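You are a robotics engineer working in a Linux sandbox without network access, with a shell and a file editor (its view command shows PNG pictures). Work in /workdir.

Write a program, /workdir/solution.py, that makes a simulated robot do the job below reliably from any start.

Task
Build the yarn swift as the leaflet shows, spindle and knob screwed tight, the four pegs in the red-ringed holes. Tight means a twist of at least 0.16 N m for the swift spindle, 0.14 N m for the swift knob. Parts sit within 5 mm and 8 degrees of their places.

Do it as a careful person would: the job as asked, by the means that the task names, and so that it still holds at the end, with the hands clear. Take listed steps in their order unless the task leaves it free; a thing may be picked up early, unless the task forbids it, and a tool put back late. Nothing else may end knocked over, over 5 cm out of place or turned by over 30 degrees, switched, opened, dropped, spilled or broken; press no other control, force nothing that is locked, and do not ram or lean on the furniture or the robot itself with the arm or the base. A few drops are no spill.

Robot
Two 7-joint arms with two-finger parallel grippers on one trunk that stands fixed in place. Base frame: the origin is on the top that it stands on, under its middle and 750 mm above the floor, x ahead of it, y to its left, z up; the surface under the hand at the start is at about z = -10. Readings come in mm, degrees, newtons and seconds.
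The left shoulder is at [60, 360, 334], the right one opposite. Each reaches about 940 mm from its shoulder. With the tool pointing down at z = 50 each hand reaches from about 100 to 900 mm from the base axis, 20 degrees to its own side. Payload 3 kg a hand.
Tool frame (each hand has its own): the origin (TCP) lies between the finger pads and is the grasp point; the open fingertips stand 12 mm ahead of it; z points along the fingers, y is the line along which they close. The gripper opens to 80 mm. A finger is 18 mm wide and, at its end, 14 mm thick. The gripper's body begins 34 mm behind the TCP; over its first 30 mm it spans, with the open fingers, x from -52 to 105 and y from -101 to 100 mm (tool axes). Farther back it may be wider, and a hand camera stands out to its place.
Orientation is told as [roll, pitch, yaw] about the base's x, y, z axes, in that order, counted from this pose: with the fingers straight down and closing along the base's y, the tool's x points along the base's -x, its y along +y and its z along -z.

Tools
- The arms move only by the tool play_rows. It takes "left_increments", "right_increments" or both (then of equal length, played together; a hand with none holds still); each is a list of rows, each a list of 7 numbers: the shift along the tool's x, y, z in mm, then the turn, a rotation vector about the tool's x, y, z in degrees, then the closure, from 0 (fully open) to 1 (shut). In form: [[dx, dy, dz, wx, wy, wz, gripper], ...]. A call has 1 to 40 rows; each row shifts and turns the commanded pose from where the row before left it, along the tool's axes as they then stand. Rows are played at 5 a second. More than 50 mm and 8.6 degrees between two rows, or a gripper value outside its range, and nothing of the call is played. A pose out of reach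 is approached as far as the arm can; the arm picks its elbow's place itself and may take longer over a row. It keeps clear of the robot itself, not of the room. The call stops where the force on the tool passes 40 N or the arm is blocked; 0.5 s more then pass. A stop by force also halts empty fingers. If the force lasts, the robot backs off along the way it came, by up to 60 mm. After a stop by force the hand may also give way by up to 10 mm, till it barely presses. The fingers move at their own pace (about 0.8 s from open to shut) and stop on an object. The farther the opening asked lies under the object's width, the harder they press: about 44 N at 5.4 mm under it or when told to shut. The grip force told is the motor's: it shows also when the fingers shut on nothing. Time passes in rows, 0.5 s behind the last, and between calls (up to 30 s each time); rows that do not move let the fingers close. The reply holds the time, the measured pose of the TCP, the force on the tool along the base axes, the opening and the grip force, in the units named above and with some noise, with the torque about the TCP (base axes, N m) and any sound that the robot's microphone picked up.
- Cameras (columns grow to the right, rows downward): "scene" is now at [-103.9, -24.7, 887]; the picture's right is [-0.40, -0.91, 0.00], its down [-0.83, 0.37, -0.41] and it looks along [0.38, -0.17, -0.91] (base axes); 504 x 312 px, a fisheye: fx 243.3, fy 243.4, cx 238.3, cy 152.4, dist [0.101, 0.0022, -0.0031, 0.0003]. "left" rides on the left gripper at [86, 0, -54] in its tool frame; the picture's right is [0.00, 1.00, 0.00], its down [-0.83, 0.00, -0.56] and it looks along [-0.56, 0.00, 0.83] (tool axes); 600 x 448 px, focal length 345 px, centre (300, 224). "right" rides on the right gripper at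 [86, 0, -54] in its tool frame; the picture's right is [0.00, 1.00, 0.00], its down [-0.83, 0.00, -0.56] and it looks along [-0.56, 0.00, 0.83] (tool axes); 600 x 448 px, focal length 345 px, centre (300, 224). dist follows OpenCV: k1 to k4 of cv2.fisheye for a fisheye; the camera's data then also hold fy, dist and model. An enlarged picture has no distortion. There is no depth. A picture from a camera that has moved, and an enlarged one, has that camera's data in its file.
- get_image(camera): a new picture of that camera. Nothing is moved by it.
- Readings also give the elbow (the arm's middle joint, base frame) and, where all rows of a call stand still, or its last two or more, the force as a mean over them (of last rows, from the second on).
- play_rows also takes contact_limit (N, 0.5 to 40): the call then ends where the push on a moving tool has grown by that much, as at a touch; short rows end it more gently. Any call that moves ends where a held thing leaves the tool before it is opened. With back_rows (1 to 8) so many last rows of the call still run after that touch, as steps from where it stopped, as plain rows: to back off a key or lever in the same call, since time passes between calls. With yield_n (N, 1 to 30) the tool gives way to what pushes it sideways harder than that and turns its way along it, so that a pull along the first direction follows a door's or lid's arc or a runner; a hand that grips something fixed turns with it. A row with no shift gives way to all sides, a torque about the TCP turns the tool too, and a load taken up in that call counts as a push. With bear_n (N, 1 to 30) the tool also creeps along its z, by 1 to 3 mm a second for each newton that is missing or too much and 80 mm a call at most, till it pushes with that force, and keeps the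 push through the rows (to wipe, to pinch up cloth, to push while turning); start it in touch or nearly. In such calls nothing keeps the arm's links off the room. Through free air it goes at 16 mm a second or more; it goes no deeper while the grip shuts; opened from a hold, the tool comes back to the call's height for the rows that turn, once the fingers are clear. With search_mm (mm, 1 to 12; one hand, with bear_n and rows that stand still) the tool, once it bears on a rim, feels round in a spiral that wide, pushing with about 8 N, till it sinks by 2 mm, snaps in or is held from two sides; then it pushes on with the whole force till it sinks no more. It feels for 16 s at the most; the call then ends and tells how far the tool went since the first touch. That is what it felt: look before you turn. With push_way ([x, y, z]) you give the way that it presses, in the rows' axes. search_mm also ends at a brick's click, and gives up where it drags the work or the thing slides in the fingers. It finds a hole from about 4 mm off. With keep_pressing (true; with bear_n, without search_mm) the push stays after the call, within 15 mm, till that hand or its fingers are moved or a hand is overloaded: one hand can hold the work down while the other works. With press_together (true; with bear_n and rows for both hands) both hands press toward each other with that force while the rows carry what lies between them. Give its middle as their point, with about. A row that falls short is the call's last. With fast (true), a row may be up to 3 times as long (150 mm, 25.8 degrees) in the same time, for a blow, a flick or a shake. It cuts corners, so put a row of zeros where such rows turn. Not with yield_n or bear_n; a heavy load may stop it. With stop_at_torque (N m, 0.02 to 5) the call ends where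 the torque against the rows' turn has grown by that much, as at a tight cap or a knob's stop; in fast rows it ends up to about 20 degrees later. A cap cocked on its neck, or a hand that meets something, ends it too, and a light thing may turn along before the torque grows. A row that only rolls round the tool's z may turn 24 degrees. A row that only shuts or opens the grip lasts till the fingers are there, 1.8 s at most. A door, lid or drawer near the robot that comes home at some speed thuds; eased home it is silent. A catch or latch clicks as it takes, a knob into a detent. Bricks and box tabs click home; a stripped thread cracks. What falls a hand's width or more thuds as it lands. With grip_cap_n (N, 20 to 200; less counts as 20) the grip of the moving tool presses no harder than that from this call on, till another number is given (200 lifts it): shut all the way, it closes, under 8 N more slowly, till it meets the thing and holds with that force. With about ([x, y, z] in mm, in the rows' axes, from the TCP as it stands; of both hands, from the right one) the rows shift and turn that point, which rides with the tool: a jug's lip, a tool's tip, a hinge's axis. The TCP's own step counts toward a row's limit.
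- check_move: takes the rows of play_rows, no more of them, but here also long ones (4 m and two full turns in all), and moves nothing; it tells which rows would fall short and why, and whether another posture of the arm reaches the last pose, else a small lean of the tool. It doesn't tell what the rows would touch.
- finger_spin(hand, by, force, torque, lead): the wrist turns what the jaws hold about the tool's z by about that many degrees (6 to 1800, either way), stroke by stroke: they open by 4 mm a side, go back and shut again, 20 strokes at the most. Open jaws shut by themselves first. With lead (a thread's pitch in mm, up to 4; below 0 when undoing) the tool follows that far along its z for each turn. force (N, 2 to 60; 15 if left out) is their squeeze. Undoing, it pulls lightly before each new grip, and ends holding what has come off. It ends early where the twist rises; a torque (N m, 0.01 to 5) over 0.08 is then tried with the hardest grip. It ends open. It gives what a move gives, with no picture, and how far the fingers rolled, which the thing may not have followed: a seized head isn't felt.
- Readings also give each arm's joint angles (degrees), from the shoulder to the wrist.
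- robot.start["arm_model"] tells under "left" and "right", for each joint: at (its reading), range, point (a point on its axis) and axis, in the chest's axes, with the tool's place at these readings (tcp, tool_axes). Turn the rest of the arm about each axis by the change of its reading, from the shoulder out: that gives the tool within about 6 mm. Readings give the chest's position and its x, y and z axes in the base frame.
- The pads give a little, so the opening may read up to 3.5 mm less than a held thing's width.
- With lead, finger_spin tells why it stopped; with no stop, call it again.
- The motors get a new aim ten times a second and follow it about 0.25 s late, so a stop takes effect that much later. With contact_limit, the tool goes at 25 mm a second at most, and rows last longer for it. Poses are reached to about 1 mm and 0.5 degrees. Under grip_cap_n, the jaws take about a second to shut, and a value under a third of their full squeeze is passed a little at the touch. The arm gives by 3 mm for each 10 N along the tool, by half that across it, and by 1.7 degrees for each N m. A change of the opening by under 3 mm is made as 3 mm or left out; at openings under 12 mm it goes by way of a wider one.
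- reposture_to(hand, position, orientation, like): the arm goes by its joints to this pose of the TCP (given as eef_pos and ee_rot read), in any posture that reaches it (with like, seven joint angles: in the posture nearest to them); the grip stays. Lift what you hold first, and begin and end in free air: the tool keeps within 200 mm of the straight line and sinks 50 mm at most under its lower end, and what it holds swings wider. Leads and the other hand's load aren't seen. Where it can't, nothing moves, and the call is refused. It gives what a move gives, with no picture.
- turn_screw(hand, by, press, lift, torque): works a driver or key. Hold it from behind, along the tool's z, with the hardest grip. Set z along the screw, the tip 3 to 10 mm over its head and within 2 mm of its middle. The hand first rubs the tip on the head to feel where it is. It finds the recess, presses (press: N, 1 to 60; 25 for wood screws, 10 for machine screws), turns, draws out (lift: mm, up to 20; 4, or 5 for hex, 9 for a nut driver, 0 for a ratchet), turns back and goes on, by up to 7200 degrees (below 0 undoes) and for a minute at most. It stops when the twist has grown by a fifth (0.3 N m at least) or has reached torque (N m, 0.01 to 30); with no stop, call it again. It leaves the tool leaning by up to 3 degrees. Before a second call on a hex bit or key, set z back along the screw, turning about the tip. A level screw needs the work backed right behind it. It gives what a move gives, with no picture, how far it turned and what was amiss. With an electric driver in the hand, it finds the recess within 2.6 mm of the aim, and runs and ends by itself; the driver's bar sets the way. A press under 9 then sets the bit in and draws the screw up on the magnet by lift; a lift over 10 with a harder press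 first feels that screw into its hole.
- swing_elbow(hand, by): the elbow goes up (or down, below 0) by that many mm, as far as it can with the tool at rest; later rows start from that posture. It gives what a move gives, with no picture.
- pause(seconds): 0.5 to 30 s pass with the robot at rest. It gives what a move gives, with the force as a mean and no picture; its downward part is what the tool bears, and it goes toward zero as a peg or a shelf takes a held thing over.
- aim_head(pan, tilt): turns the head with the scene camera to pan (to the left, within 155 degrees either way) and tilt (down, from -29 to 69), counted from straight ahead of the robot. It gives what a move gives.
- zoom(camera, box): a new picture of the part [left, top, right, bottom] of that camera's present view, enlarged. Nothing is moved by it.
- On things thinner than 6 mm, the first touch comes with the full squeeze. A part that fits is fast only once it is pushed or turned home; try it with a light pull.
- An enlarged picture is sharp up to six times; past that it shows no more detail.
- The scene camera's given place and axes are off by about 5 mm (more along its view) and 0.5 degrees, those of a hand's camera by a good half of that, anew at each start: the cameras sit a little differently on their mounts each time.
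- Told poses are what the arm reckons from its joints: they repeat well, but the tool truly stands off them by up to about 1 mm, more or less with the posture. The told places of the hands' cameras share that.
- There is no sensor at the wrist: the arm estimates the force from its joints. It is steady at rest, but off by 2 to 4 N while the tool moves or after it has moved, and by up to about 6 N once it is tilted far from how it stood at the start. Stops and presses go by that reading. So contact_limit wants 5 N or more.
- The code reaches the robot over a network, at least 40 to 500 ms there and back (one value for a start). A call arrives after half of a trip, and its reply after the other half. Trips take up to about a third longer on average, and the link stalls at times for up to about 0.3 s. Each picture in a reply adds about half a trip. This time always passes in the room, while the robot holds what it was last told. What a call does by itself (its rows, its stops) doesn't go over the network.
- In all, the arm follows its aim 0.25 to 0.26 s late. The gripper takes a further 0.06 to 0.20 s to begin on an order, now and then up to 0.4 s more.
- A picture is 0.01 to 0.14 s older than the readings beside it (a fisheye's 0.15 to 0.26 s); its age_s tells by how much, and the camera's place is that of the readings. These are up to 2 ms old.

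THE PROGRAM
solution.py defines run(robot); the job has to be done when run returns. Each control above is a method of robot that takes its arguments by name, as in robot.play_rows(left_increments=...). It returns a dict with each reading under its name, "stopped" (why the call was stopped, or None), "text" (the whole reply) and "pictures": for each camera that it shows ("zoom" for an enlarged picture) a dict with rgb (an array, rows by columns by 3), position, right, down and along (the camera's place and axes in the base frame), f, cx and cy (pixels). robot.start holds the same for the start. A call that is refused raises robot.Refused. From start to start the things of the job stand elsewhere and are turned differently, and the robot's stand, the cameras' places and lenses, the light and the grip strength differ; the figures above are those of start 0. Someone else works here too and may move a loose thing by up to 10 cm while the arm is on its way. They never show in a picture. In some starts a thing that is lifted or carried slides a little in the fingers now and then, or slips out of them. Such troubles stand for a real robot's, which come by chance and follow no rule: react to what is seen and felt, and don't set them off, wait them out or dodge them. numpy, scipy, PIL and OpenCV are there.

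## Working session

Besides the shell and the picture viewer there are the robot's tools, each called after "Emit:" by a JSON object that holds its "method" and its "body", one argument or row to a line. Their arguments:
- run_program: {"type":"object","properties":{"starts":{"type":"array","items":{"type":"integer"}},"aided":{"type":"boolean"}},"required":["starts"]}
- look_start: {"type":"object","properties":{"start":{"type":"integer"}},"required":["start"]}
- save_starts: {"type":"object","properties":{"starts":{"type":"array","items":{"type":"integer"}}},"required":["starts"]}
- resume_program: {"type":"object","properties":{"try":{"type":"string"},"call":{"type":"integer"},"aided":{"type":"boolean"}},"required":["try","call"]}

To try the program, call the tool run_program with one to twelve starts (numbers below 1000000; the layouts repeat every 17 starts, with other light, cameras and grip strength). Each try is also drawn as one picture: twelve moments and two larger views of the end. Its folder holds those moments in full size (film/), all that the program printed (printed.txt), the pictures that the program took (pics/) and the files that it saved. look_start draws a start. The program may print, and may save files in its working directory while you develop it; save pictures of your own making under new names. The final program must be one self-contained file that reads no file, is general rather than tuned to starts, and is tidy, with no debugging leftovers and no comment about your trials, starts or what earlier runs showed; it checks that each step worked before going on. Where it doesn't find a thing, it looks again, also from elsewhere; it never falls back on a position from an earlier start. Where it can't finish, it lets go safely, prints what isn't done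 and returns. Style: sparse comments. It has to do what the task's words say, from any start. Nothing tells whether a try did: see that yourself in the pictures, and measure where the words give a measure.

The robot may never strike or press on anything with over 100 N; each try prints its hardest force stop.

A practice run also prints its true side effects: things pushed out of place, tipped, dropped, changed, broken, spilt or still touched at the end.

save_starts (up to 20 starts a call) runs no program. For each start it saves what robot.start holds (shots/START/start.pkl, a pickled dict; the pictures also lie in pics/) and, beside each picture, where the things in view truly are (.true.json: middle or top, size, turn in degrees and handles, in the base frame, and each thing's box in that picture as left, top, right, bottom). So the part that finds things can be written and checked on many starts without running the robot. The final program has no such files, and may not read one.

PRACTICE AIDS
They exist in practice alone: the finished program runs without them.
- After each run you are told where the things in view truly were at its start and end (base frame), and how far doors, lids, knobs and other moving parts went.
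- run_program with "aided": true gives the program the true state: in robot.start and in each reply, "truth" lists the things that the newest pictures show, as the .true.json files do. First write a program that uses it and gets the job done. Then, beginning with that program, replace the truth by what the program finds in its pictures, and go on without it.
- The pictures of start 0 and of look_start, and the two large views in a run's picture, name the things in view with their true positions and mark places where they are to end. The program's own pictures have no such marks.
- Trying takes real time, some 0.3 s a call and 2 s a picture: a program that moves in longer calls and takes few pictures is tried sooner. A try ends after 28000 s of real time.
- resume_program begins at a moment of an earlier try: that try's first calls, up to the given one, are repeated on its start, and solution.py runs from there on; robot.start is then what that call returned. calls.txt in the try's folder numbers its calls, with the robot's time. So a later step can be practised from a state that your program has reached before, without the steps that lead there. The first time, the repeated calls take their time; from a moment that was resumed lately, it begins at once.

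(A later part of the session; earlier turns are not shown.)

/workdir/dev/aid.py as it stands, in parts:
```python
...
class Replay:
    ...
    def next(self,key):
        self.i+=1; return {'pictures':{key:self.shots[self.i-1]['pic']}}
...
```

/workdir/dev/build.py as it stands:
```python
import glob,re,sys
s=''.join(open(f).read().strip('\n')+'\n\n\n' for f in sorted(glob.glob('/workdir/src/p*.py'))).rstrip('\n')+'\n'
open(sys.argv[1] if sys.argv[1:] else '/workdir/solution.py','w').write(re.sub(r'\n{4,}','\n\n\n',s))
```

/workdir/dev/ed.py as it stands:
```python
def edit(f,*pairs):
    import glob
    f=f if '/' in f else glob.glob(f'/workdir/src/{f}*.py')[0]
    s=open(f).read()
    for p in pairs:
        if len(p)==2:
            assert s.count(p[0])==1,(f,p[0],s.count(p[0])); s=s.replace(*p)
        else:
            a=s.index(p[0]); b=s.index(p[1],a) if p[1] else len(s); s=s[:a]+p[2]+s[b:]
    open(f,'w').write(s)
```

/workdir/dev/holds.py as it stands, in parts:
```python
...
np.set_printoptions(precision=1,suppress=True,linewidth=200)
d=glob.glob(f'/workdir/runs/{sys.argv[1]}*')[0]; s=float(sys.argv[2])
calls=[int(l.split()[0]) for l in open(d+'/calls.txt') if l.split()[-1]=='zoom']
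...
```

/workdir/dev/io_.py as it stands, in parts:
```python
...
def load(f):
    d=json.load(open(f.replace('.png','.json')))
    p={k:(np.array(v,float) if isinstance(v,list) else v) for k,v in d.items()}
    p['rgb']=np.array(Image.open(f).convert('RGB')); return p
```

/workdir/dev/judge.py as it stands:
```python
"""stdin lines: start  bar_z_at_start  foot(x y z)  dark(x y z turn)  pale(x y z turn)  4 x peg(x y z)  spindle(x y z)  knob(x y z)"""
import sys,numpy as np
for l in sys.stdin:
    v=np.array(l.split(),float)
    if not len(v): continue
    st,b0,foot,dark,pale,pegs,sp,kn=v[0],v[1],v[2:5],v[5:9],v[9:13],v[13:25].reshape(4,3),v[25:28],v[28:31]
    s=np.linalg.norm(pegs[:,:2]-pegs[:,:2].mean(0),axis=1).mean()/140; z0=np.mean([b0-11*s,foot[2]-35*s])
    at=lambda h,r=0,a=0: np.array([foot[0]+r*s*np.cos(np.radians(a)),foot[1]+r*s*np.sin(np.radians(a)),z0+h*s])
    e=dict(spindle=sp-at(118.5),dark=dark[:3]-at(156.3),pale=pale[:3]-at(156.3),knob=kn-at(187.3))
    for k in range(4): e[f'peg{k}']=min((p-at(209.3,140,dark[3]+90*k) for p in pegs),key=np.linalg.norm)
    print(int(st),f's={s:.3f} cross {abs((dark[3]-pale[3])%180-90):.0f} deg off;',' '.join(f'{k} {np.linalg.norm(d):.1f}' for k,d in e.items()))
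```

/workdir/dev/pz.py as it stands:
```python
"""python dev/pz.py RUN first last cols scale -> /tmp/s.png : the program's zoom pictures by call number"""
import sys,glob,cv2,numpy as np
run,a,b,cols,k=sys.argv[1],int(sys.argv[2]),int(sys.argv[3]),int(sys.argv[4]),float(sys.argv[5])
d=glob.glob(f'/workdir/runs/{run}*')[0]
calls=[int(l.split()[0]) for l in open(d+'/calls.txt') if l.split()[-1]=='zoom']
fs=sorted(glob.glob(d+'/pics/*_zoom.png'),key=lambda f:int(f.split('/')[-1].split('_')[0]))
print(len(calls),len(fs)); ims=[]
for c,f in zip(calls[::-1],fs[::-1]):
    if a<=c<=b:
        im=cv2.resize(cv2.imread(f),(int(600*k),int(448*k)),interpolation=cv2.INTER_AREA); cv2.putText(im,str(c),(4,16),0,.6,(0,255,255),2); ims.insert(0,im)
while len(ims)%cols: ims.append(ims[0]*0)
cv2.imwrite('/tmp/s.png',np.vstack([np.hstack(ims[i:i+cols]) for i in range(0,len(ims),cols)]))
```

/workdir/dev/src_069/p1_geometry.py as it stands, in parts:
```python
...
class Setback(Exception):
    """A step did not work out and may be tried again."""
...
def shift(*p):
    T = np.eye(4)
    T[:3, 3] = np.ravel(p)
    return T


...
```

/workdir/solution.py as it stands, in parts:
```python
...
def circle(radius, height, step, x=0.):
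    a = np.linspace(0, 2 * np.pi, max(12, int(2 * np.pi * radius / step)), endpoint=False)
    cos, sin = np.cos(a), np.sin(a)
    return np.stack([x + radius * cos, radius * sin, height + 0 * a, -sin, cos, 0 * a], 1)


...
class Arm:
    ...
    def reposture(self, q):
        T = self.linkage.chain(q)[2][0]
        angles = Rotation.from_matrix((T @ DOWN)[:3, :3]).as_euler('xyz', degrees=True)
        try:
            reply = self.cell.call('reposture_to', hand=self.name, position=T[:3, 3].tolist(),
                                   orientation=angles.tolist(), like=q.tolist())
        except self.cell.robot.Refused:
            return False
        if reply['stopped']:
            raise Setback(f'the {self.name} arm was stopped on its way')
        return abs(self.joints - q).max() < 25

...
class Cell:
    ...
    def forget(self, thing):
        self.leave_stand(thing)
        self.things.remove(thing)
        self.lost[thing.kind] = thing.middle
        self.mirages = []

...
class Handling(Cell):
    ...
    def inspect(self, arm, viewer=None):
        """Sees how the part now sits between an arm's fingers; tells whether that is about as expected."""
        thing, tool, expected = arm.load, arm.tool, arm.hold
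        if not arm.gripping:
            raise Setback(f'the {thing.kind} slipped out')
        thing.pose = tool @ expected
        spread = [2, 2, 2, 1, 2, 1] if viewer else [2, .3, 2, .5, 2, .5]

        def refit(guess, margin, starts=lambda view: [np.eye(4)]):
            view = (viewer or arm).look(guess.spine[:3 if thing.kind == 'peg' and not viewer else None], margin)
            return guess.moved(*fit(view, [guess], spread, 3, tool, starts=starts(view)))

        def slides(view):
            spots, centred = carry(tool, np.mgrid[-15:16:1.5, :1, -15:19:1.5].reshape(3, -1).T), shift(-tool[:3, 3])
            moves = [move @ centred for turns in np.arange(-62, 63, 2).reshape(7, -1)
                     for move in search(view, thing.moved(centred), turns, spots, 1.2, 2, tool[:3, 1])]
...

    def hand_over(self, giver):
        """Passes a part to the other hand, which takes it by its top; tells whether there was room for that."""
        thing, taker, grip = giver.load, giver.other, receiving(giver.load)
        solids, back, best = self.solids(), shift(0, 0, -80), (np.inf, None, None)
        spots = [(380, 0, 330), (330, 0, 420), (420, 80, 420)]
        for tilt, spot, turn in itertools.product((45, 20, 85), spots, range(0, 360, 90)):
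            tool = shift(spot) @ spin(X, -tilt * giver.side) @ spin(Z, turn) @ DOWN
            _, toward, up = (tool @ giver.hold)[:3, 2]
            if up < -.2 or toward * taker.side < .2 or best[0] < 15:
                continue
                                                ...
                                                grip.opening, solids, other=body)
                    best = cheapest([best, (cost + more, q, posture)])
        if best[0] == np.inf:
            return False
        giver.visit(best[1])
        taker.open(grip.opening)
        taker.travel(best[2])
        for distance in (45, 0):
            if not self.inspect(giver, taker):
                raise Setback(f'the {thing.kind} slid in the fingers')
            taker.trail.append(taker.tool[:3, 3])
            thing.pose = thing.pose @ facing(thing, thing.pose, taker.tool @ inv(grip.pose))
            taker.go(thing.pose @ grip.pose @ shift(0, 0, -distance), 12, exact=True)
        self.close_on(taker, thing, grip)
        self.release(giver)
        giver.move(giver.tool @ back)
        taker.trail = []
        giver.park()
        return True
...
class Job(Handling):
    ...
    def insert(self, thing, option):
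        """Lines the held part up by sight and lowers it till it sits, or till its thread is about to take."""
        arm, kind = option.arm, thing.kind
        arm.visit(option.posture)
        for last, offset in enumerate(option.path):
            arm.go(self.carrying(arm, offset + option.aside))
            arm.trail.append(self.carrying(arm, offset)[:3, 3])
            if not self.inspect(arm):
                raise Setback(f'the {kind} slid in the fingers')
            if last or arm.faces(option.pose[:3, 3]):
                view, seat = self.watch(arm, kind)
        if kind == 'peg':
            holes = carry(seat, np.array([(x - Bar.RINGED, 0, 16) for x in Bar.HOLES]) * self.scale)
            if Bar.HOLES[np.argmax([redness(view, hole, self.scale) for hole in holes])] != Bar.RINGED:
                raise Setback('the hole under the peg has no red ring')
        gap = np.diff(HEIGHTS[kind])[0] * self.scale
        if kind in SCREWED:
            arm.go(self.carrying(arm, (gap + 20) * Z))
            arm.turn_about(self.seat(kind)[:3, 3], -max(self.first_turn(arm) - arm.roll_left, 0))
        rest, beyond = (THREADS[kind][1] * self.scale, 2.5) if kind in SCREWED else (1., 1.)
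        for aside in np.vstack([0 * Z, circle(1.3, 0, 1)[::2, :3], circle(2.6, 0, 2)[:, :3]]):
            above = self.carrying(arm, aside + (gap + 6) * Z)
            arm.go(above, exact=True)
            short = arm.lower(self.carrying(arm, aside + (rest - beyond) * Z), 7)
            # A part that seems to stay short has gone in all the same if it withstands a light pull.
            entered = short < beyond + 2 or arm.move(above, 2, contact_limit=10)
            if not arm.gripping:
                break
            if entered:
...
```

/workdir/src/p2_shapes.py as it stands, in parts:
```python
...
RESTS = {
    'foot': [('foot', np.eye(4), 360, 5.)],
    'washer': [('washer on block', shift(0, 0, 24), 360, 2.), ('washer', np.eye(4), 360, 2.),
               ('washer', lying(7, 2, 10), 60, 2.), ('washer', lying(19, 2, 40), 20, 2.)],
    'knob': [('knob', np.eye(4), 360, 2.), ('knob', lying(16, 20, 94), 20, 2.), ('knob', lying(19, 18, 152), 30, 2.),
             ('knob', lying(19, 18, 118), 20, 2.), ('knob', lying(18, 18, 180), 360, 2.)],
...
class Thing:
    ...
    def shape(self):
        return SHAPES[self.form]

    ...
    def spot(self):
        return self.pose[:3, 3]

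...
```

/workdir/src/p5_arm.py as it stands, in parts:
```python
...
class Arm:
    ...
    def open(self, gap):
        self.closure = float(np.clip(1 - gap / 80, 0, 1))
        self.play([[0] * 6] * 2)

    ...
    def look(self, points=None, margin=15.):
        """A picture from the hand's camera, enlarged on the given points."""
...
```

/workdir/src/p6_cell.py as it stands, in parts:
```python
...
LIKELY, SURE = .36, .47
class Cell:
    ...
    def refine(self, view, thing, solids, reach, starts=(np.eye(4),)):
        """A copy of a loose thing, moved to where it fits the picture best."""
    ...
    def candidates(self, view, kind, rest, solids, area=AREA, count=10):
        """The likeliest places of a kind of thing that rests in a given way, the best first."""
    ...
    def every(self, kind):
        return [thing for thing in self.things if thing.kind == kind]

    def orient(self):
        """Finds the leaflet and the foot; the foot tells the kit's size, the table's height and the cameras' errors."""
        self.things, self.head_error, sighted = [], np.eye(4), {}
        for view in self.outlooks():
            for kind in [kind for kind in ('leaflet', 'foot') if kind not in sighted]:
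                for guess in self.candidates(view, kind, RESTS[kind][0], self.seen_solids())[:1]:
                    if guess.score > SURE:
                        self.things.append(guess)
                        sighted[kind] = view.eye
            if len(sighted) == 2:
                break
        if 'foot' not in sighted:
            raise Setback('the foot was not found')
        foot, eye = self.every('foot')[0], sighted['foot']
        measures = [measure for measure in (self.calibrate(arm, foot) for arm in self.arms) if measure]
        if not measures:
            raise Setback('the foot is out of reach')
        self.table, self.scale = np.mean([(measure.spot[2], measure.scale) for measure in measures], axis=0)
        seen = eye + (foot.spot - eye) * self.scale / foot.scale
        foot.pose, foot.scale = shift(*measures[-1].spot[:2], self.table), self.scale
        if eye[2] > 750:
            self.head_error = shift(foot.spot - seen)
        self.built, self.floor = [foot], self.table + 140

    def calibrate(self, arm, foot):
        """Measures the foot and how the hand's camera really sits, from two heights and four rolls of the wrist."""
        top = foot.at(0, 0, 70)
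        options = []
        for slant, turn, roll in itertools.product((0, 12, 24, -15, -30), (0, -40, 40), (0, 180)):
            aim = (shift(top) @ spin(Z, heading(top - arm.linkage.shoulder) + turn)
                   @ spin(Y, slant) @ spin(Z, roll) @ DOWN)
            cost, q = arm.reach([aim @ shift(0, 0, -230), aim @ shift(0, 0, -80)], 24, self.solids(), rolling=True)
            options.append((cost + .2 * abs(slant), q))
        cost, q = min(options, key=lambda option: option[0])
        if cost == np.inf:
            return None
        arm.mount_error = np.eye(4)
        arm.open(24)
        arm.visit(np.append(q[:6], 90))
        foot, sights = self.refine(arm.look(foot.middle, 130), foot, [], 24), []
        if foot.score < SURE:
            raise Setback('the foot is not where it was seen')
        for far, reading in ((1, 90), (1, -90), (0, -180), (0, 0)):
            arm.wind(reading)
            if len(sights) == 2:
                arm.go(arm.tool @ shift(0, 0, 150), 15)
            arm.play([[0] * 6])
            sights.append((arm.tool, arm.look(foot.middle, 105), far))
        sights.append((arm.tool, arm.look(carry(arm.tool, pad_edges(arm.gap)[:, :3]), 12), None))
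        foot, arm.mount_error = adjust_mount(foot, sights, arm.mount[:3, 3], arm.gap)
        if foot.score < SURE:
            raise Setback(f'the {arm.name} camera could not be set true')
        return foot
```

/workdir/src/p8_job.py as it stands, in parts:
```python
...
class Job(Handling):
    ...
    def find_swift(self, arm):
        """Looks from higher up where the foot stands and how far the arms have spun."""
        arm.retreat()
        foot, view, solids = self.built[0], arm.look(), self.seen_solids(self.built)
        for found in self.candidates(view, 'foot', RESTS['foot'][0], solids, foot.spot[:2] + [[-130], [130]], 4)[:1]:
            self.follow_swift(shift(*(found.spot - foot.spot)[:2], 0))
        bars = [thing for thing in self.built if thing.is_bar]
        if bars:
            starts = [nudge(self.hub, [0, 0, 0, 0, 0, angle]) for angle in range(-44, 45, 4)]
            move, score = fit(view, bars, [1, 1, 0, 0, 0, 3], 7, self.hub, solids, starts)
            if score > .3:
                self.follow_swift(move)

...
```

```bash
cd /workdir; python - <<'E'
exec(open('/workdir/dev/ed.py').read())
edit('p6',("""        foot, sights = self.refine(arm.look(foot.middle, 130), foot, [], 24), []
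        if foot.score < SURE:
            raise Setback('the foot is not where it was seen')
""","""        foot, sights = self.find_foot(arm.look(foot.middle, 150), foot, 40, []), []
        if not foot or foot.score < SURE:
            raise Setback('the foot is not where it was seen')
"""),
("""    def orient(self):
""","""    def find_foot(self, view, foot, within, solids):
        area = foot.spot[:2] + [[-within], [within]]
        return next(iter(self.candidates(view, 'foot', RESTS['foot'][0], solids, area, 4)), None)

    def orient(self):
"""),
("""        foot.pose, foot.scale = shift(*measures[-1].spot[:2], self.table), self.scale
""","""        for leaflet in self.every('leaflet'):
            if (sighted['leaflet'] == eye).all():
                leaflet.pose = shift(*(measures[-1].spot - foot.spot)[:2], 0) @ leaflet.pose
        foot.pose, foot.scale = shift(*measures[-1].spot[:2], self.table), self.scale
"""),
("options.append((cost + .2 * abs(slant), q))","options.append((cost + .2 * abs(slant - 12 * (self.setbacks % 3)), q))"))
edit('p8',("""        for found in self.candidates(view, 'foot', RESTS['foot'][0], solids, foot.spot[:2] + [[-130], [130]], 4)[:1]:
""","""        found = self.find_foot(view, foot, 130, solids)
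        if found:
"""))
E
python - <<'E'
import glob,json
for r in ('266','265'):
    d=glob.glob(f'/workdir/runs/081_start{r}')[0]
    calls=[int(l.split()[0]) for l in open(d+'/calls.txt') if l.split()[-1]=='zoom']
    fs=sorted(glob.glob(d+'/pics/*_zoom.json'),key=lambda f:int(f.split('/')[-1].split('_')[0]))
    print(r,' '.join('%d:%s%s'%(c,[round(x) for x in json.load(open(f))['position']],'*'*(json.load(open(f))['f']<380)) for c,f in zip(calls,fs) if c>440).replace(', ',','))
E
grep -v -E "(play_rows|zoom|reposture_to)$" runs/081_start265/calls.txt | head
```

```text
266 446:[168,254,253] 455:[168,253,253] 464:[168,253,252] 473:[167,254,250] 482:[167,254,250] 502:[278,-42,317] 504:[277,-43,196] 514:[277,-41,319] 518:[285,283,394] 519:[285,283,394] 521:[285,283,394]* 523:[285,283,394] 526:[311,254,393] 527:[311,254,393] 529:[311,254,336] 530:[311,254,337] 538:[310,254,289] 539:[310,254,289] 547:[257,38,146]* 557:[258,38,268] 561:[115,122,344] 562:[115,122,344] 564:[114,122,287] 565:[114,122,287] 573:[97,148,243] 574:[97,148,243] 585:[261,-77,318] 587:[261,-76,196] 597:[261,-76,317] 600:[151,-32,391] 601:[151,-32,391] 603:[151,-33,334] 604:[151,-33,334] 605:[151,-33,334] 606:[151,-33,334] 614:[152,-32,287] 615:[152,-32,287] 621:[139,-57,318] 623:[140,-57,197] 633:[138,-58,317] 636:[206,99,393] 637:[206,99,393] 639:[206,98,334] 640:[206,98,334] 648:[207,100,290] 649:[207,100,290]
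265 450:[96,-68,311] 455:[268,281,387] 456:[268,281,387] 462:[268,281,387] 465:[311,355,387] 466:[311,355,387] 490:[248,-25,288] 492:[248,-25,165] 502:[249,-25,288] 506:[322,299,366] 507:[322,299,366] 509:[322,298,307] 510:[322,298,307] 518:[307,306,258] 519:[307,306,258] 526:[254,-23,312] 528:[256,-24,189] 536:[257,-22,310] 540:[158,168,387] 541:[158,168,387] 543:[159,168,331] 544:[159,168,331] 552:[159,167,284] 553:[159,167,284] 563:[203,-199,311] 565:[204,-199,190] 575:[204,-199,311] 578:[271,-5,388] 579:[271,-5,388] 581:[272,-4,331] 582:[272,-4,331] 590:[272,-3,286] 591:[272,-3,286] 597:[200,-100,311] 599:[199,-100,190] 609:[199,-101,312] 613:[291,171,387] 614:[291,171,387] 616:[293,170,330] 617:[293,170,330] 625:[294,171,285] 626:[294,171,285]
9 12.1 s aim_head
10 12.2 s get_image
63 83.8 s aim_head
64 83.8 s get_image
```

```bash
cd /workdir; python dev/pz.py 081_start266 518 527 3 .55; cp /tmp/s.png /tmp/a.png; python dev/pz.py 081_start265 450 490 4 .4; python - <<'E'
import cv2,numpy as np
a,b=cv2.imread('/tmp/a.png'),cv2.imread('/tmp/s.png'); w=max(a.shape[1],b.shape[1])
cv2.imwrite('/tmp/s.png',np.vstack([cv2.copyMakeBorder(i,0,6,0,w-i.shape[1],0) for i in (a,b)]))
E
sed -n 448,492p runs/081_start265/calls.txt | tr '\n' ';'
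```

```text
147 147
136 136
448 709.0 s play_rows;449 711.5 s play_rows;450 711.6 s zoom;451 713.8 s reposture_to;452 715.5 s reposture_to;453 717.1 s reposture_to;454 717.9 s play_rows;455 718.0 s zoom;456 718.1 s zoom;457 720.7 s play_rows;458 721.5 s play_rows;459 722.3 s play_rows;460 723.6 s play_rows;461 725.0 s play_rows;462 725.1 s zoom;463 727.7 s reposture_to;464 728.5 s play_rows;465 728.5 s zoom;466 728.7 s zoom;467 731.2 s play_rows;468 731.9 s play_rows;469 732.7 s play_rows;470 734.1 s play_rows;471 735.5 s play_rows;472 763.2 s reposture_to;473 765.1 s reposture_to;474 767.0 s reposture_to;475 767.8 s play_rows;476 768.8 s play_rows;477 769.7 s play_rows;478 770.7 s play_rows;479 776.7 s play_rows;480 777.6 s play_rows;481 778.6 s play_rows;482 784.9 s play_rows;483 786.0 s play_rows;484 787.4 s play_rows;485 788.8 s play_rows;486 791.4 s play_rows;487 802.7 s play_rows;488 808.0 s reposture_to;489 808.8 s play_rows;490 808.9 s zoom;491 814.6 s play_rows;492 814.7 s zoom;
```

View /tmp/s.png

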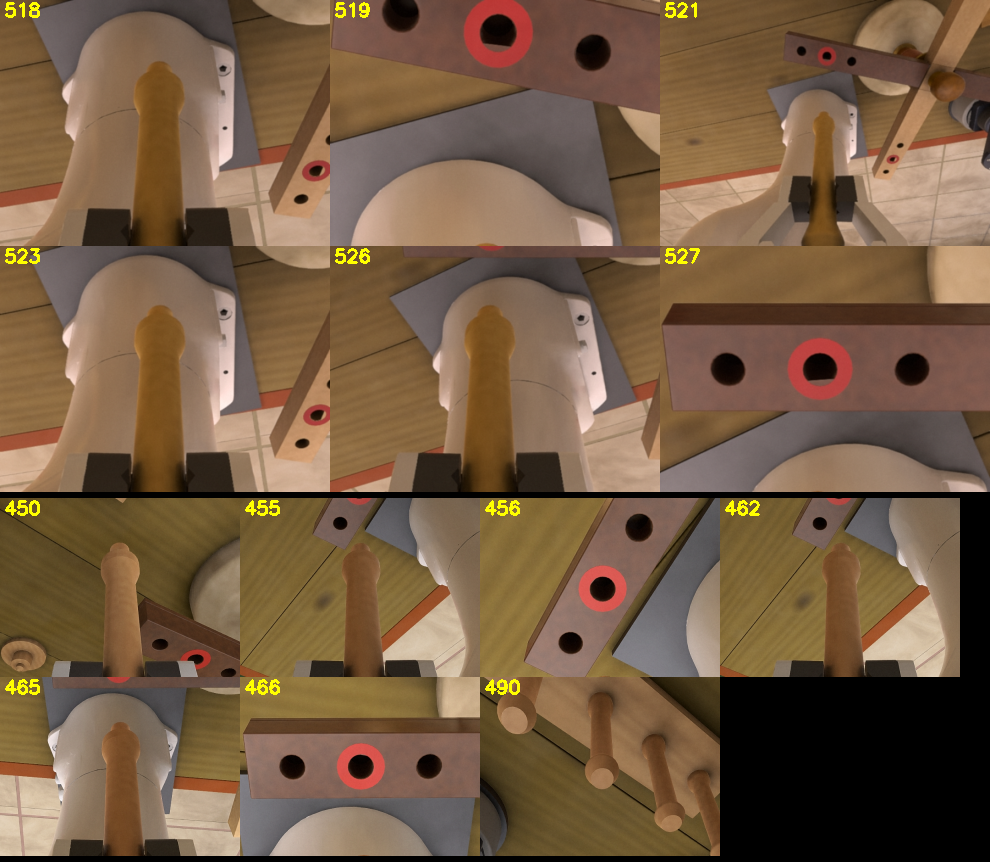

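```bash
cd /workdir; python dev/build.py; awk 'length>120' solution.py; python -c "import solution"; cp solution.py dev/solution_082.py; diff solution.py dev/solution_081.py; rm -rf __pycache__
```

```text
1245,1248d1244
<     def find_foot(self, view, foot, within, solids):
<         area = foot.spot[:2] + [[-within], [within]]
<         return next(iter(self.candidates(view, 'foot', RESTS['foot'][0], solids, area, 4)), None)
< 
1268,1270d1263
<         for leaflet in self.every('leaflet'):
<             if (sighted['leaflet'] == eye).all():
<                 leaflet.pose = shift(*(measures[-1].spot - foot.spot)[:2], 0) @ leaflet.pose
1284c1277
<             options.append((cost + .2 * abs(slant - 12 * (self.setbacks % 3)), q))
---
>             options.append((cost + .2 * abs(slant), q))
1291,1292c1284,1285
<         foot, sights = self.find_foot(arm.look(foot.middle, 150), foot, 40, []), []
<         if not foot or foot.score < SURE:
---
>         foot, sights = self.refine(arm.look(foot.middle, 130), foot, [], 24), []
>         if foot.score < SURE:
1675,1676c1668
<         found = self.find_foot(view, foot, 130, solids)
<         if found:
---
>         for found in self.candidates(view, 'foot', RESTS['foot'][0], solids, foot.spot[:2] + [[-130], [130]], 4)[:1]:
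```

Emit:
{"method": "run_program", "body": {
  "starts": [268,269,270,271,272,273]
}}

```text
start 268: the program ran to its end; ended at 1226 s after 614 calls; force stops 0; side effects: none; picture: runs/082_start268/film.png
truly, at the start (base frame, mm): limestone swift foot middle [387.0, 166.0, 26.0], turned -174.0 degrees; brass washer middle [400.0, 4.0, 17.0], turned -129.0 degrees; dark swift arm middle [443.0, 288.0, 3.0], turned -3.0 degrees; pale swift arm middle [467.0, 454.0, 3.0], turned 24.0 degrees; skein peg middle [338.0, -193.0, 52.0], turned -111.0 degrees; skein peg middle [322.0, -237.0, 52.0], turned -111.0 degrees; skein peg middle [305.0, -280.0, 52.0], turned -111.0 degrees; skein peg middle [289.0, -324.0, 52.0], turned -111.0 degrees; swift spindle middle [239.0, 91.0, 10.0], turned -132.0 degrees; swift knob middle [291.0, -112.0, 10.0], turned -115.0 degrees; leaflet middle [571.0, -221.0, 136.0], turned -90.0 degrees; peg block middle [314.0, -259.0, 3.0], turned -111.0 degrees; washer block middle [400.0, 4.0, 8.0], turned -129.0 degrees
truly, at the end (base frame, mm): limestone swift foot middle [386.0, 166.0, 26.0], turned -174.0 degrees; dark swift arm middle [386.0, 166.0, 139.0], turned -29.0 degrees; pale swift arm middle [386.0, 166.0, 139.0], turned 61.0 degrees; skein peg middle [274.0, 229.0, 189.0], turned 41.0 degrees; skein peg middle [323.0, 53.0, 188.0], turned -110.0 degrees; skein peg middle [497.0, 103.0, 189.0], turned 7.0 degrees; skein peg middle [450.0, 279.0, 189.0], turned 69.0 degrees; swift spindle middle [386.0, 166.0, 104.0], turned -9.0 degrees; swift knob middle [386.0, 166.0, 168.0], turned 2.0 degrees
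The spindle is tight: it withstands 0.25 N m.
Trying again: the knob is not seen where it was.
The knob is tight: it withstands 0.22 N m.
The swift is built.

start 269: the program ran to its end; ended at 1019 s after 637 calls; force stops 0; side effects: none; picture: runs/082_start269/film.png
truly, at the start (base frame, mm): limestone swift foot middle [408.0, -63.0, 34.0], turned -21.0 degrees; brass washer middle [364.0, -263.0, 25.0], turned -89.0 degrees; dark swift arm middle [358.0, 92.0, 10.0], turned 4.0 degrees; pale swift arm middle [194.0, 163.0, 10.0], turned 179.0 degrees; skein peg middle [205.0, -288.0, 63.0], turned -68.0 degrees; skein peg middle [224.0, -336.0, 63.0], turned -68.0 degrees; skein peg middle [262.0, -430.0, 63.0], turned -68.0 degrees; swift spindle middle [470.0, -257.0, 17.0], turned -135.0 degrees; swift knob middle [122.0, -64.0, 17.0], turned -157.0 degrees; leaflet middle [668.0, -418.0, 141.0], turned -89.0 degrees; peg block middle [233.0, -359.0, 9.0], turned -68.0 degrees; washer block middle [364.0, -263.0, 15.0], turned -89.0 degrees
truly, at the end (base frame, mm): limestone swift foot middle [408.0, -63.0, 34.0], turned -20.0 degrees; dark swift arm middle [408.0, -63.0, 158.0], turned 60.0 degrees; pale swift arm middle [408.0, -63.0, 158.0], turned 150.0 degrees; skein peg middle [478.0, 59.0, 212.0], turned -160.0 degrees; skein peg middle [337.0, -185.0, 212.0], turned -159.0 degrees; skein peg middle [530.0, -134.0, 212.0], turned -9.0 degrees; skein peg middle [286.0, 9.0, 212.0], turned 21.0 degrees; swift spindle middle [408.0, -63.0, 119.0], turned -4.0 degrees; swift knob middle [408.0, -63.0, 189.0], turned -3.0 degrees
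The spindle is tight: it withstands 0.29 N m.
The knob is tight: it withstands 0.31 N m.
Trying again: the left arm found no way.
Trying again: the left hand did not get through.
Trying again: the left arm found no way.
Trying again: the left arm found no way.
The swift is built.

start 270: the program ran to its end; ended at 1135 s after 670 calls; force stops 0; side effects: none; picture: runs/082_start270/film.png
truly, at the start (base frame, mm): limestone swift foot middle [357.0, 243.0, 35.0], turned 98.0 degrees; brass washer middle [350.0, 65.0, 26.0], turned -93.0 degrees; dark swift arm middle [373.0, 382.0, 11.0], turned 5.0 degrees; pale swift arm middle [295.0, 516.0, 11.0], turned -179.0 degrees; skein peg middle [147.0, -7.0, 64.0], turned -79.0 degrees; skein peg middle [157.0, -58.0, 64.0], turned -79.0 degrees; skein peg middle [167.0, -108.0, 64.0], turned -79.0 degrees; skein peg middle [176.0, -159.0, 64.0], turned -79.0 degrees; swift spindle middle [361.0, -59.0, 18.0], turned -107.0 degrees; swift knob middle [196.0, 253.0, 18.0], turned 179.0 degrees; leaflet middle [621.0, -176.0, 126.0], turned -72.0 degrees; washer block middle [350.0, 65.0, 16.0], turned -93.0 degrees
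truly, at the end (base frame, mm): limestone swift foot middle [357.0, 243.0, 35.0], turned 98.0 degrees; dark swift arm middle [356.0, 242.0, 160.0], turned -30.0 degrees; pale swift arm middle [356.0, 242.0, 160.0], turned -119.0 degrees; skein peg middle [233.0, 313.0, 216.0], turned -48.0 degrees; skein peg middle [426.0, 366.0, 215.0], turned 131.0 degrees; skein peg middle [482.0, 171.0, 215.0], turned -19.0 degrees; skein peg middle [286.0, 118.0, 215.0], turned -164.0 degrees; swift spindle middle [357.0, 243.0, 122.0], turned 168.0 degrees; swift knob middle [357.0, 243.0, 192.0], turned 45.0 degrees
The spindle is tight: it withstands 0.26 N m.
The knob is tight: it withstands 0.33 N m.
The swift is built.

start 271: the program ran to its end; ended at 1071 s after 669 calls; force stops 0; side effects: none; picture: runs/082_start271/film.png
truly, at the start (base frame, mm): limestone swift foot middle [351.0, 133.0, 32.0], turned 8.0 degrees; brass washer middle [272.0, -21.0, 24.0], turned -96.0 degrees; dark swift arm middle [367.0, 295.0, 9.0], turned -179.0 degrees; pale swift arm middle [455.0, 378.0, 9.0], turned -11.0 degrees; skein peg middle [264.0, -152.0, 60.0], turned -66.0 degrees; skein peg middle [284.0, -197.0, 60.0], turned -66.0 degrees; skein peg middle [304.0, -243.0, 60.0], turned -66.0 degrees; skein peg middle [325.0, -288.0, 60.0], turned -66.0 degrees; swift spindle middle [497.0, -72.0, 16.0], turned -52.0 degrees; swift knob middle [500.0, 80.0, 16.0], turned 65.0 degrees; leaflet middle [705.0, -119.0, 134.0], turned -102.0 degrees; peg block middle [294.0, -220.0, 8.0], turned -66.0 degrees; washer block middle [272.0, -21.0, 14.0], turned -96.0 degrees
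truly, at the end (base frame, mm): limestone swift foot middle [351.0, 133.0, 32.0], turned 8.0 degrees; dark swift arm middle [350.0, 133.0, 153.0], turned -76.0 degrees; pale swift arm middle [351.0, 133.0, 153.0], turned 15.0 degrees; skein peg middle [219.0, 98.0, 206.0], turned -110.0 degrees; skein peg middle [385.0, 0.0, 206.0], turned -172.0 degrees; skein peg middle [484.0, 168.0, 206.0], turned -24.0 degrees; skein peg middle [317.0, 267.0, 206.0], turned -27.0 degrees; swift spindle middle [351.0, 133.0, 115.0], turned 50.0 degrees; swift knob middle [351.0, 133.0, 184.0], turned 15.0 degrees
The spindle is tight: it withstands 0.39 N m.
Trying again: the pale arm slipped out.
The knob is tight: it withstands 0.36 N m.
The swift is built.

start 272: the program ran to its end; ended at 1250 s after 668 calls; force stops 0; side effects: none; picture: runs/082_start272/film.png
truly, at the start (base frame, mm): limestone swift foot middle [281.0, -1.0, 27.0], turned 4.0 degrees; brass washer middle [466.0, -21.0, 18.0], turned -75.0 degrees; dark swift arm middle [333.0, 203.0, 2.0], turned 3.0 degrees; pale swift arm middle [382.0, 384.0, 2.0], turned 4.0 degrees; skein peg middle [278.0, -253.0, 57.0], turned -102.0 degrees; skein peg middle [267.0, -305.0, 57.0], turned -102.0 degrees; skein peg middle [255.0, -356.0, 57.0], turned -102.0 degrees; swift spindle middle [38.0, -211.0, 9.0], turned 63.0 degrees; swift knob middle [448.0, -295.0, 9.0], turned 8.0 degrees; washer block middle [466.0, -21.0, 7.0], turned -75.0 degrees; leaflet middle [663.0, -336.0, 127.0], turned -100.0 degrees; peg block middle [261.0, -331.0, 1.0], turned -102.0 degrees
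truly, at the end (base frame, mm): limestone swift foot middle [281.0, 0.0, 27.0], turned 4.0 degrees; brass washer middle [281.0, -1.0, 142.0], turned 134.0 degrees; dark swift arm middle [281.0, 0.0, 156.0], turned -135.0 degrees; pale swift arm middle [281.0, 0.0, 156.0], turned 135.0 degrees; skein peg middle [387.0, 105.0, 212.0], turned 149.0 degrees; skein peg middle [178.0, 104.0, 213.0], turned 2.0 degrees; skein peg middle [177.0, -103.0, 212.0], turned -148.0 degrees; skein peg middle [384.0, -105.0, 212.0], turned 180.0 degrees; swift spindle middle [281.0, 0.0, 116.0], turned -20.0 degrees; swift knob middle [281.0, 0.0, 189.0], turned 21.0 degrees
Trying again: the spindle is not seen where it was.
The spindle is tight: it withstands 0.21 N m.
The knob is tight: it withstands 0.28 N m.
The swift is built.

start 273: the program ran to its end; ended at 1540 s after 892 calls; force stops 0; side effects: none; picture: runs/082_start273/film.png
truly, at the start (base frame, mm): limestone swift foot middle [408.0, 264.0, 25.0], turned 91.0 degrees; brass washer middle [413.0, 108.0, 17.0], turned -70.0 degrees; dark swift arm middle [335.0, 427.0, 3.0], turned 13.0 degrees; pale swift arm middle [185.0, 520.0, 3.0], turned 0.0 degrees; skein peg middle [141.0, -7.0, 51.0], turned -86.0 degrees; skein peg middle [145.0, -53.0, 51.0], turned -86.0 degrees; skein peg middle [148.0, -100.0, 51.0], turned -86.0 degrees; skein peg middle [152.0, -146.0, 51.0], turned -86.0 degrees; swift spindle middle [387.0, -139.0, 10.0], turned 60.0 degrees; swift knob middle [234.0, 188.0, 10.0], turned 67.0 degrees; leaflet middle [658.0, 146.0, 119.0], turned -82.0 degrees; washer block middle [413.0, 108.0, 8.0], turned -70.0 degrees
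truly, at the end (base frame, mm): limestone swift foot middle [408.0, 264.0, 25.0], turned 91.0 degrees; dark swift arm middle [408.0, 264.0, 138.0], turned -31.0 degrees; pale swift arm middle [408.0, 264.0, 138.0], turned 59.0 degrees; skein peg middle [298.0, 329.0, 188.0], turned 122.0 degrees; skein peg middle [519.0, 198.0, 187.0], turned -148.0 degrees; skein peg middle [343.0, 155.0, 188.0], turned -177.0 degrees; skein peg middle [472.0, 373.0, 188.0], turned 51.0 degrees; swift spindle middle [408.0, 264.0, 103.0], turned -42.0 degrees; swift knob middle [408.0, 264.0, 167.0], turned -49.0 degrees
The spindle is tight: it withstands 0.24 N m.
Trying again: the knob did not go in.
The knob is tight: it withstands 0.23 N m.
Trying again: the left arm was stopped on its way.
The swift is built.
```

```bash
cd /workdir; cmp solution.py dev/solution_082.py && echo same; python dev/judge.py <<'E'
268 3 386 166 26 386 166 139 -29 386 166 139 61 274 229 189 323 53 188 497 103 189 450 279 189 386 166 104 386 166 168
269 10 408 -63 34 408 -63 158 60 408 -63 158 150 478 59 212 337 -185 212 530 -134 212 286 9 212 408 -63 119 408 -63 189
270 11 357 243 35 356 242 160 -30 356 242 160 -119 233 313 216 426 366 215 482 171 215 286 118 215 357 243 122 357 243 192
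271 9 351 133 32 350 133 153 -76 351 133 153 15 219 98 206 385 0 206 484 168 206 317 267 206 351 133 115 351 133 184
272 2 281 0 27 281 0 156 -135 281 0 156 135 387 105 212 178 104 213 177 -103 212 384 -105 212 281 0 116 281 0 189
273 3 408 264 25 408 264 138 -31 408 264 138 59 298 329 188 519 198 187 343 155 188 472 373 188 408 264 103 408 264 167
E
cat > dev/zl.py <<'E'
"""python dev/zl.py RUN first last : call numbers and camera places of the zooms"""
import glob,json,sys
d=glob.glob(f'/workdir/runs/{sys.argv[1]}*')[0]
calls=[int(l.split()[0]) for l in open(d+'/calls.txt') if l.split()[-1]=='zoom']
fs=sorted(glob.glob(d+'/pics/*_zoom.json'),key=lambda f:int(f.split('/')[-1].split('_')[0]))
print(' '.join('%d:%s%s'%(c,[round(x) for x in json.load(open(f))['position']],'*'*(json.load(open(f))['f']<380)) for c,f in zip(calls,fs) if int(sys.argv[2])<=c<=int(sys.argv[3])).replace(', ',','))
E
python dev/zl.py 082_start273 340 900; grep -v -E "(play_rows|zoom|reposture_to)$" runs/082_start273/calls.txt | head; grep reposture runs/082_start273/calls.txt | awk '$1>560{printf "%s@%s ",$1,$2}'
```

```text
same
268 s=0.920 cross 0 deg off; spindle 1.6 dark 1.8 pale 1.8 knob 2.3 peg0 3.5 peg1 3.4 peg2 3.2 peg3 2.1
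269 s=1.008 cross 0 deg off; spindle 0.7 dark 1.6 pale 1.6 knob 1.3 peg0 2.3 peg1 2.6 peg2 2.2 peg3 2.2
270 s=1.020 cross 1 deg off; spindle 1.5 dark 1.7 pale 1.7 knob 1.3 peg0 2.4 peg1 3.2 peg2 3.2 peg3 2.3
271 s=0.981 cross 1 deg off; spindle 0.8 dark 1.9 pale 1.7 knob 2.2 peg0 2.8 peg1 3.2 peg2 2.8 peg3 3.4
272 s=1.052 cross 0 deg off; spindle 1.0 dark 1.3 pale 1.3 knob 1.7 peg0 1.9 peg1 2.1 peg2 2.6 peg3 2.8
273 s=0.911 cross 0 deg off; spindle 2.0 dark 2.5 pale 2.5 knob 3.3 peg0 3.7 peg1 4.6 peg2 4.4 peg3 4.3
340:[493,264,268] 346:[493,264,186] 352:[284,417,232] 354:[283,415,91]* 365:[292,418,232]* 368:[325,226,298]* 369:[325,226,298]* 370:[325,226,298] 372:[324,226,258]* 373:[324,226,258]* 374:[324,226,258] 380:[362,290,198] 389:[133,518,90]* 399:[216,626,104]* 405:[445,181,298]* 406:[445,181,298] 408:[447,181,258]* 409:[447,181,258] 415:[382,220,198]* 425:[149,187,243] 427:[150,187,101] 437:[150,186,242] 440:[451,191,329] 441:[451,191,329] 443:[452,190,260] 444:[452,190,260] 565:[487,297,329] 566:[487,297,329] 567:[487,297,329] 570:[410,179,334] 571:[410,179,334] 573:[409,180,265] 574:[409,180,265] 615:[447,341,238] 624:[444,342,234] 633:[445,341,233] 642:[444,342,233] 651:[445,342,232] 660:[446,341,232] 669:[446,341,229] 690:[216,-49,305] 692:[217,-51,181] 702:[216,-49,306] 706:[210,329,372] 707:[210,329,372] 709:[212,328,314] 710:[212,328,314] 718:[209,328,263] 719:[209,328,263] 730:[191,-174,306] 732:[191,-173,183] 742:[192,-173,306] 745:[272,108,374] 746:[272,108,374] 748:[272,109,316] 749:[272,109,316] 758:[271,112,270] 759:[271,112,270] 766:[195,-71,306] 768:[194,-71,182] 778:[195,-72,306] 784:[306,153,424]* 788:[234,-182,274] 793:[188,-127,306] 795:[187,-126,182] 805:[187,-126,306] 809:[477,125,372] 810:[477,125,372] 812:[478,126,313] 813:[478,126,313] 821:[478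,126,269] 822:[478,126,269] 833:[237,-316,278] 835:[236,-315,137]* 845:[237,-314,278] 851:[547,250,294] 853:[548,248,238] 854:[548,248,238] 885:[527,283,187] 886:[527,283,187]
9 13.8 s aim_head
10 14.1 s get_image
63 101.1 s aim_head
64 101.4 s get_image
568@938.4 687@1153.3 688@1155.4 703@1181.8 704@1184.4 723@1219.8 724@1221.6 725@1224.0 727@1227.4 728@1229.7 743@1259.7 763@1294.3 764@1296.5 779@1322.1 782@1326.7 785@1339.8 786@1341.5 790@1349.5 791@1352.3 806@1379.6 807@1383.4 826@1415.8 827@1418.5 829@1421.5 830@1423.5 846@1450.5 847@1453.3 848@1455.4 849@1457.2 889@1533.9 890@1536.6 891@1538.5 
```

View /workdir/runs/082_start273/film.png

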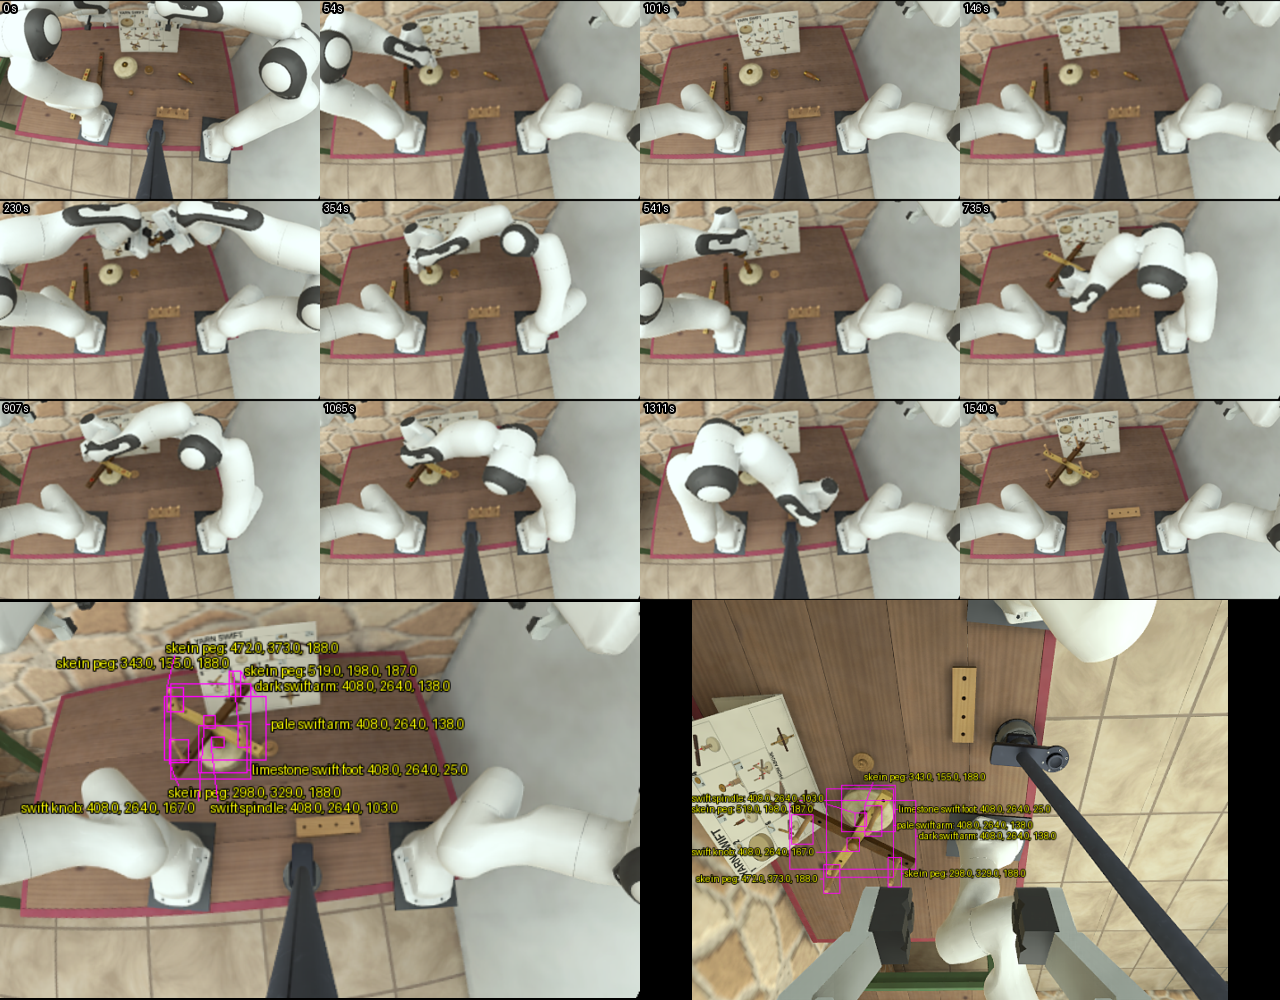

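```bash
cd /workdir; python dev/pz.py 082_start273 437 615 4 .5; cp /tmp/s.png /tmp/a.png; python dev/pz.py 082_start273 778 788 4 .5; python - <<'E'
import cv2,numpy as np
a,b=cv2.imread('/tmp/a.png'),cv2.imread('/tmp/s.png'); w=max(a.shape[1],b.shape[1])
cv2.imwrite('/tmp/s.png',np.vstack([cv2.copyMakeBorder(i,0,6,0,w-i.shape[1],0) for i in (a,b)]))
E
sed -n '444,480p;574,616p' runs/082_start273/calls.txt | awk '{printf "%s:%.1f ",$1,$2-p; p=$2}'
```

```text
141 141
141 141
444:761.6 445:1.5 446:3.2 447:1.5 448:1.2 449:1.2 450:1.8 451:1.8 452:1.1 453:1.2 454:1.2 455:1.2 456:1.7 457:1.8 458:1.1 459:1.2 460:1.2 461:1.2 462:1.8 463:1.6 464:1.2 465:1.2 466:1.2 467:1.2 468:1.9 469:1.7 470:1.2 471:1.2 472:1.2 473:1.2 474:1.9 475:1.5 476:1.6 477:1.2 478:1.2 479:1.1 480:1.9 574:131.3 575:4.2 576:1.6 577:1.1 578:1.2 579:2.5 580:1.9 581:1.8 582:1.1 583:1.2 584:1.2 585:2.4 586:1.9 587:1.6 588:1.2 589:1.2 590:1.2 591:2.5 592:1.7 593:1.6 594:1.2 595:1.1 596:1.2 597:2.4 598:1.6 599:1.6 600:1.2 601:1.1 602:1.2 603:2.3 604:1.7 605:1.6 606:1.2 607:1.2 608:1.2 609:2.4 610:1.4 611:7.2 612:1.8 613:1.2 614:3.5 615:0.2 616:1.5 
```

View /tmp/s.png

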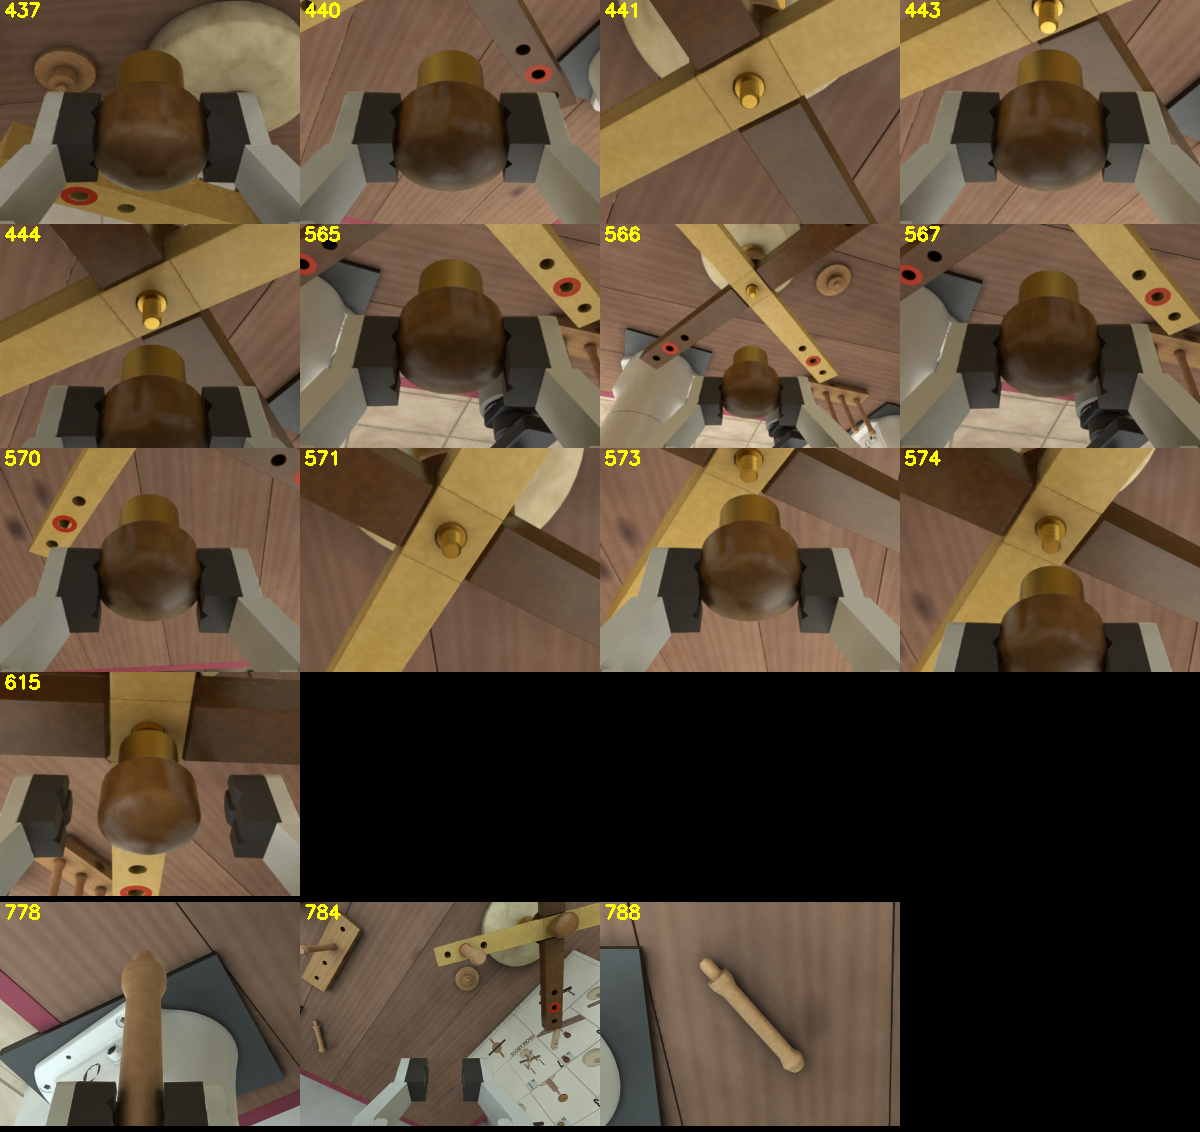

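```bash
cd /workdir; python - <<'E'
exec(open('/workdir/dev/ed.py').read())
edit('p8',("""            if not self.inspect(arm):
                raise Setback(f'the {kind} slid in the fingers')
            if last or""","""            self.confirm_hold(arm)
            if last or"""),
("np.vstack([0 * Z, circle(1.3","np.vstack([0 * Z, 0 * Z, circle(1.3"),
("""            if not arm.gripping:
                break
            if entered:
                return
        arm.barred""","""            if entered and arm.gripping:
                return
            self.confirm_hold(arm)
        arm.barred"""))
edit('p7',("""            if not self.inspect(giver, taker):
                raise Setback(f'the {thing.kind} slid in the fingers')
""","""            self.confirm_hold(giver, taker)
"""),
("""    def hand_over(self, giver):
""","""    def confirm_hold(self, arm, viewer=None):
        if not self.inspect(arm, viewer):
            raise Setback(f'the {arm.load.kind} slid in the fingers')

    def hand_over(self, giver):
"""))
edit('p5',("""            raise Setback(f'the {self.name} arm was stopped on its way')
""","""            raise Setback(f'the {self.name} arm was stopped on its way ({reply["stopped"]})')
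"""))
edit('p8',("""                if not arm.gripping:
                    self.forget(arm.load)
""","""                if not arm.gripping:
                    print(f'The {arm.load.kind} has left the {arm.name} hand.')
                    self.forget(arm.load)
"""))
E
python dev/build.py; awk 'length>120' solution.py; python -B -c "import solution"; cp solution.py dev/solution_083.py; diff solution.py dev/solution_082.py
```

```text
884c884
<             raise Setback(f'the {self.name} arm was stopped on its way ({reply["stopped"]})')
---
>             raise Setback(f'the {self.name} arm was stopped on its way')
1504,1507d1503
<     def confirm_hold(self, arm, viewer=None):
<         if not self.inspect(arm, viewer):
<             raise Setback(f'the {arm.load.kind} slid in the fingers')
< 
1532c1528,1529
<             self.confirm_hold(giver, taker)
---
>             if not self.inspect(giver, taker):
>                 raise Setback(f'the {thing.kind} slid in the fingers')
1783c1780,1781
<             self.confirm_hold(arm)
---
>             if not self.inspect(arm):
>                 raise Setback(f'the {kind} slid in the fingers')
1795c1793
<         for aside in np.vstack([0 * Z, 0 * Z, circle(1.3, 0, 1)[::2, :3], circle(2.6, 0, 2)[:, :3]]):
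---
>         for aside in np.vstack([0 * Z, circle(1.3, 0, 1)[::2, :3], circle(2.6, 0, 2)[:, :3]]):
1801c1799,1801
<             if entered and arm.gripping:
---
>             if not arm.gripping:
>                 break
>             if entered:
1803d1802
<             self.confirm_hold(arm)
1959d1957
<                     print(f'The {arm.load.kind} has left the {arm.name} hand.')
```

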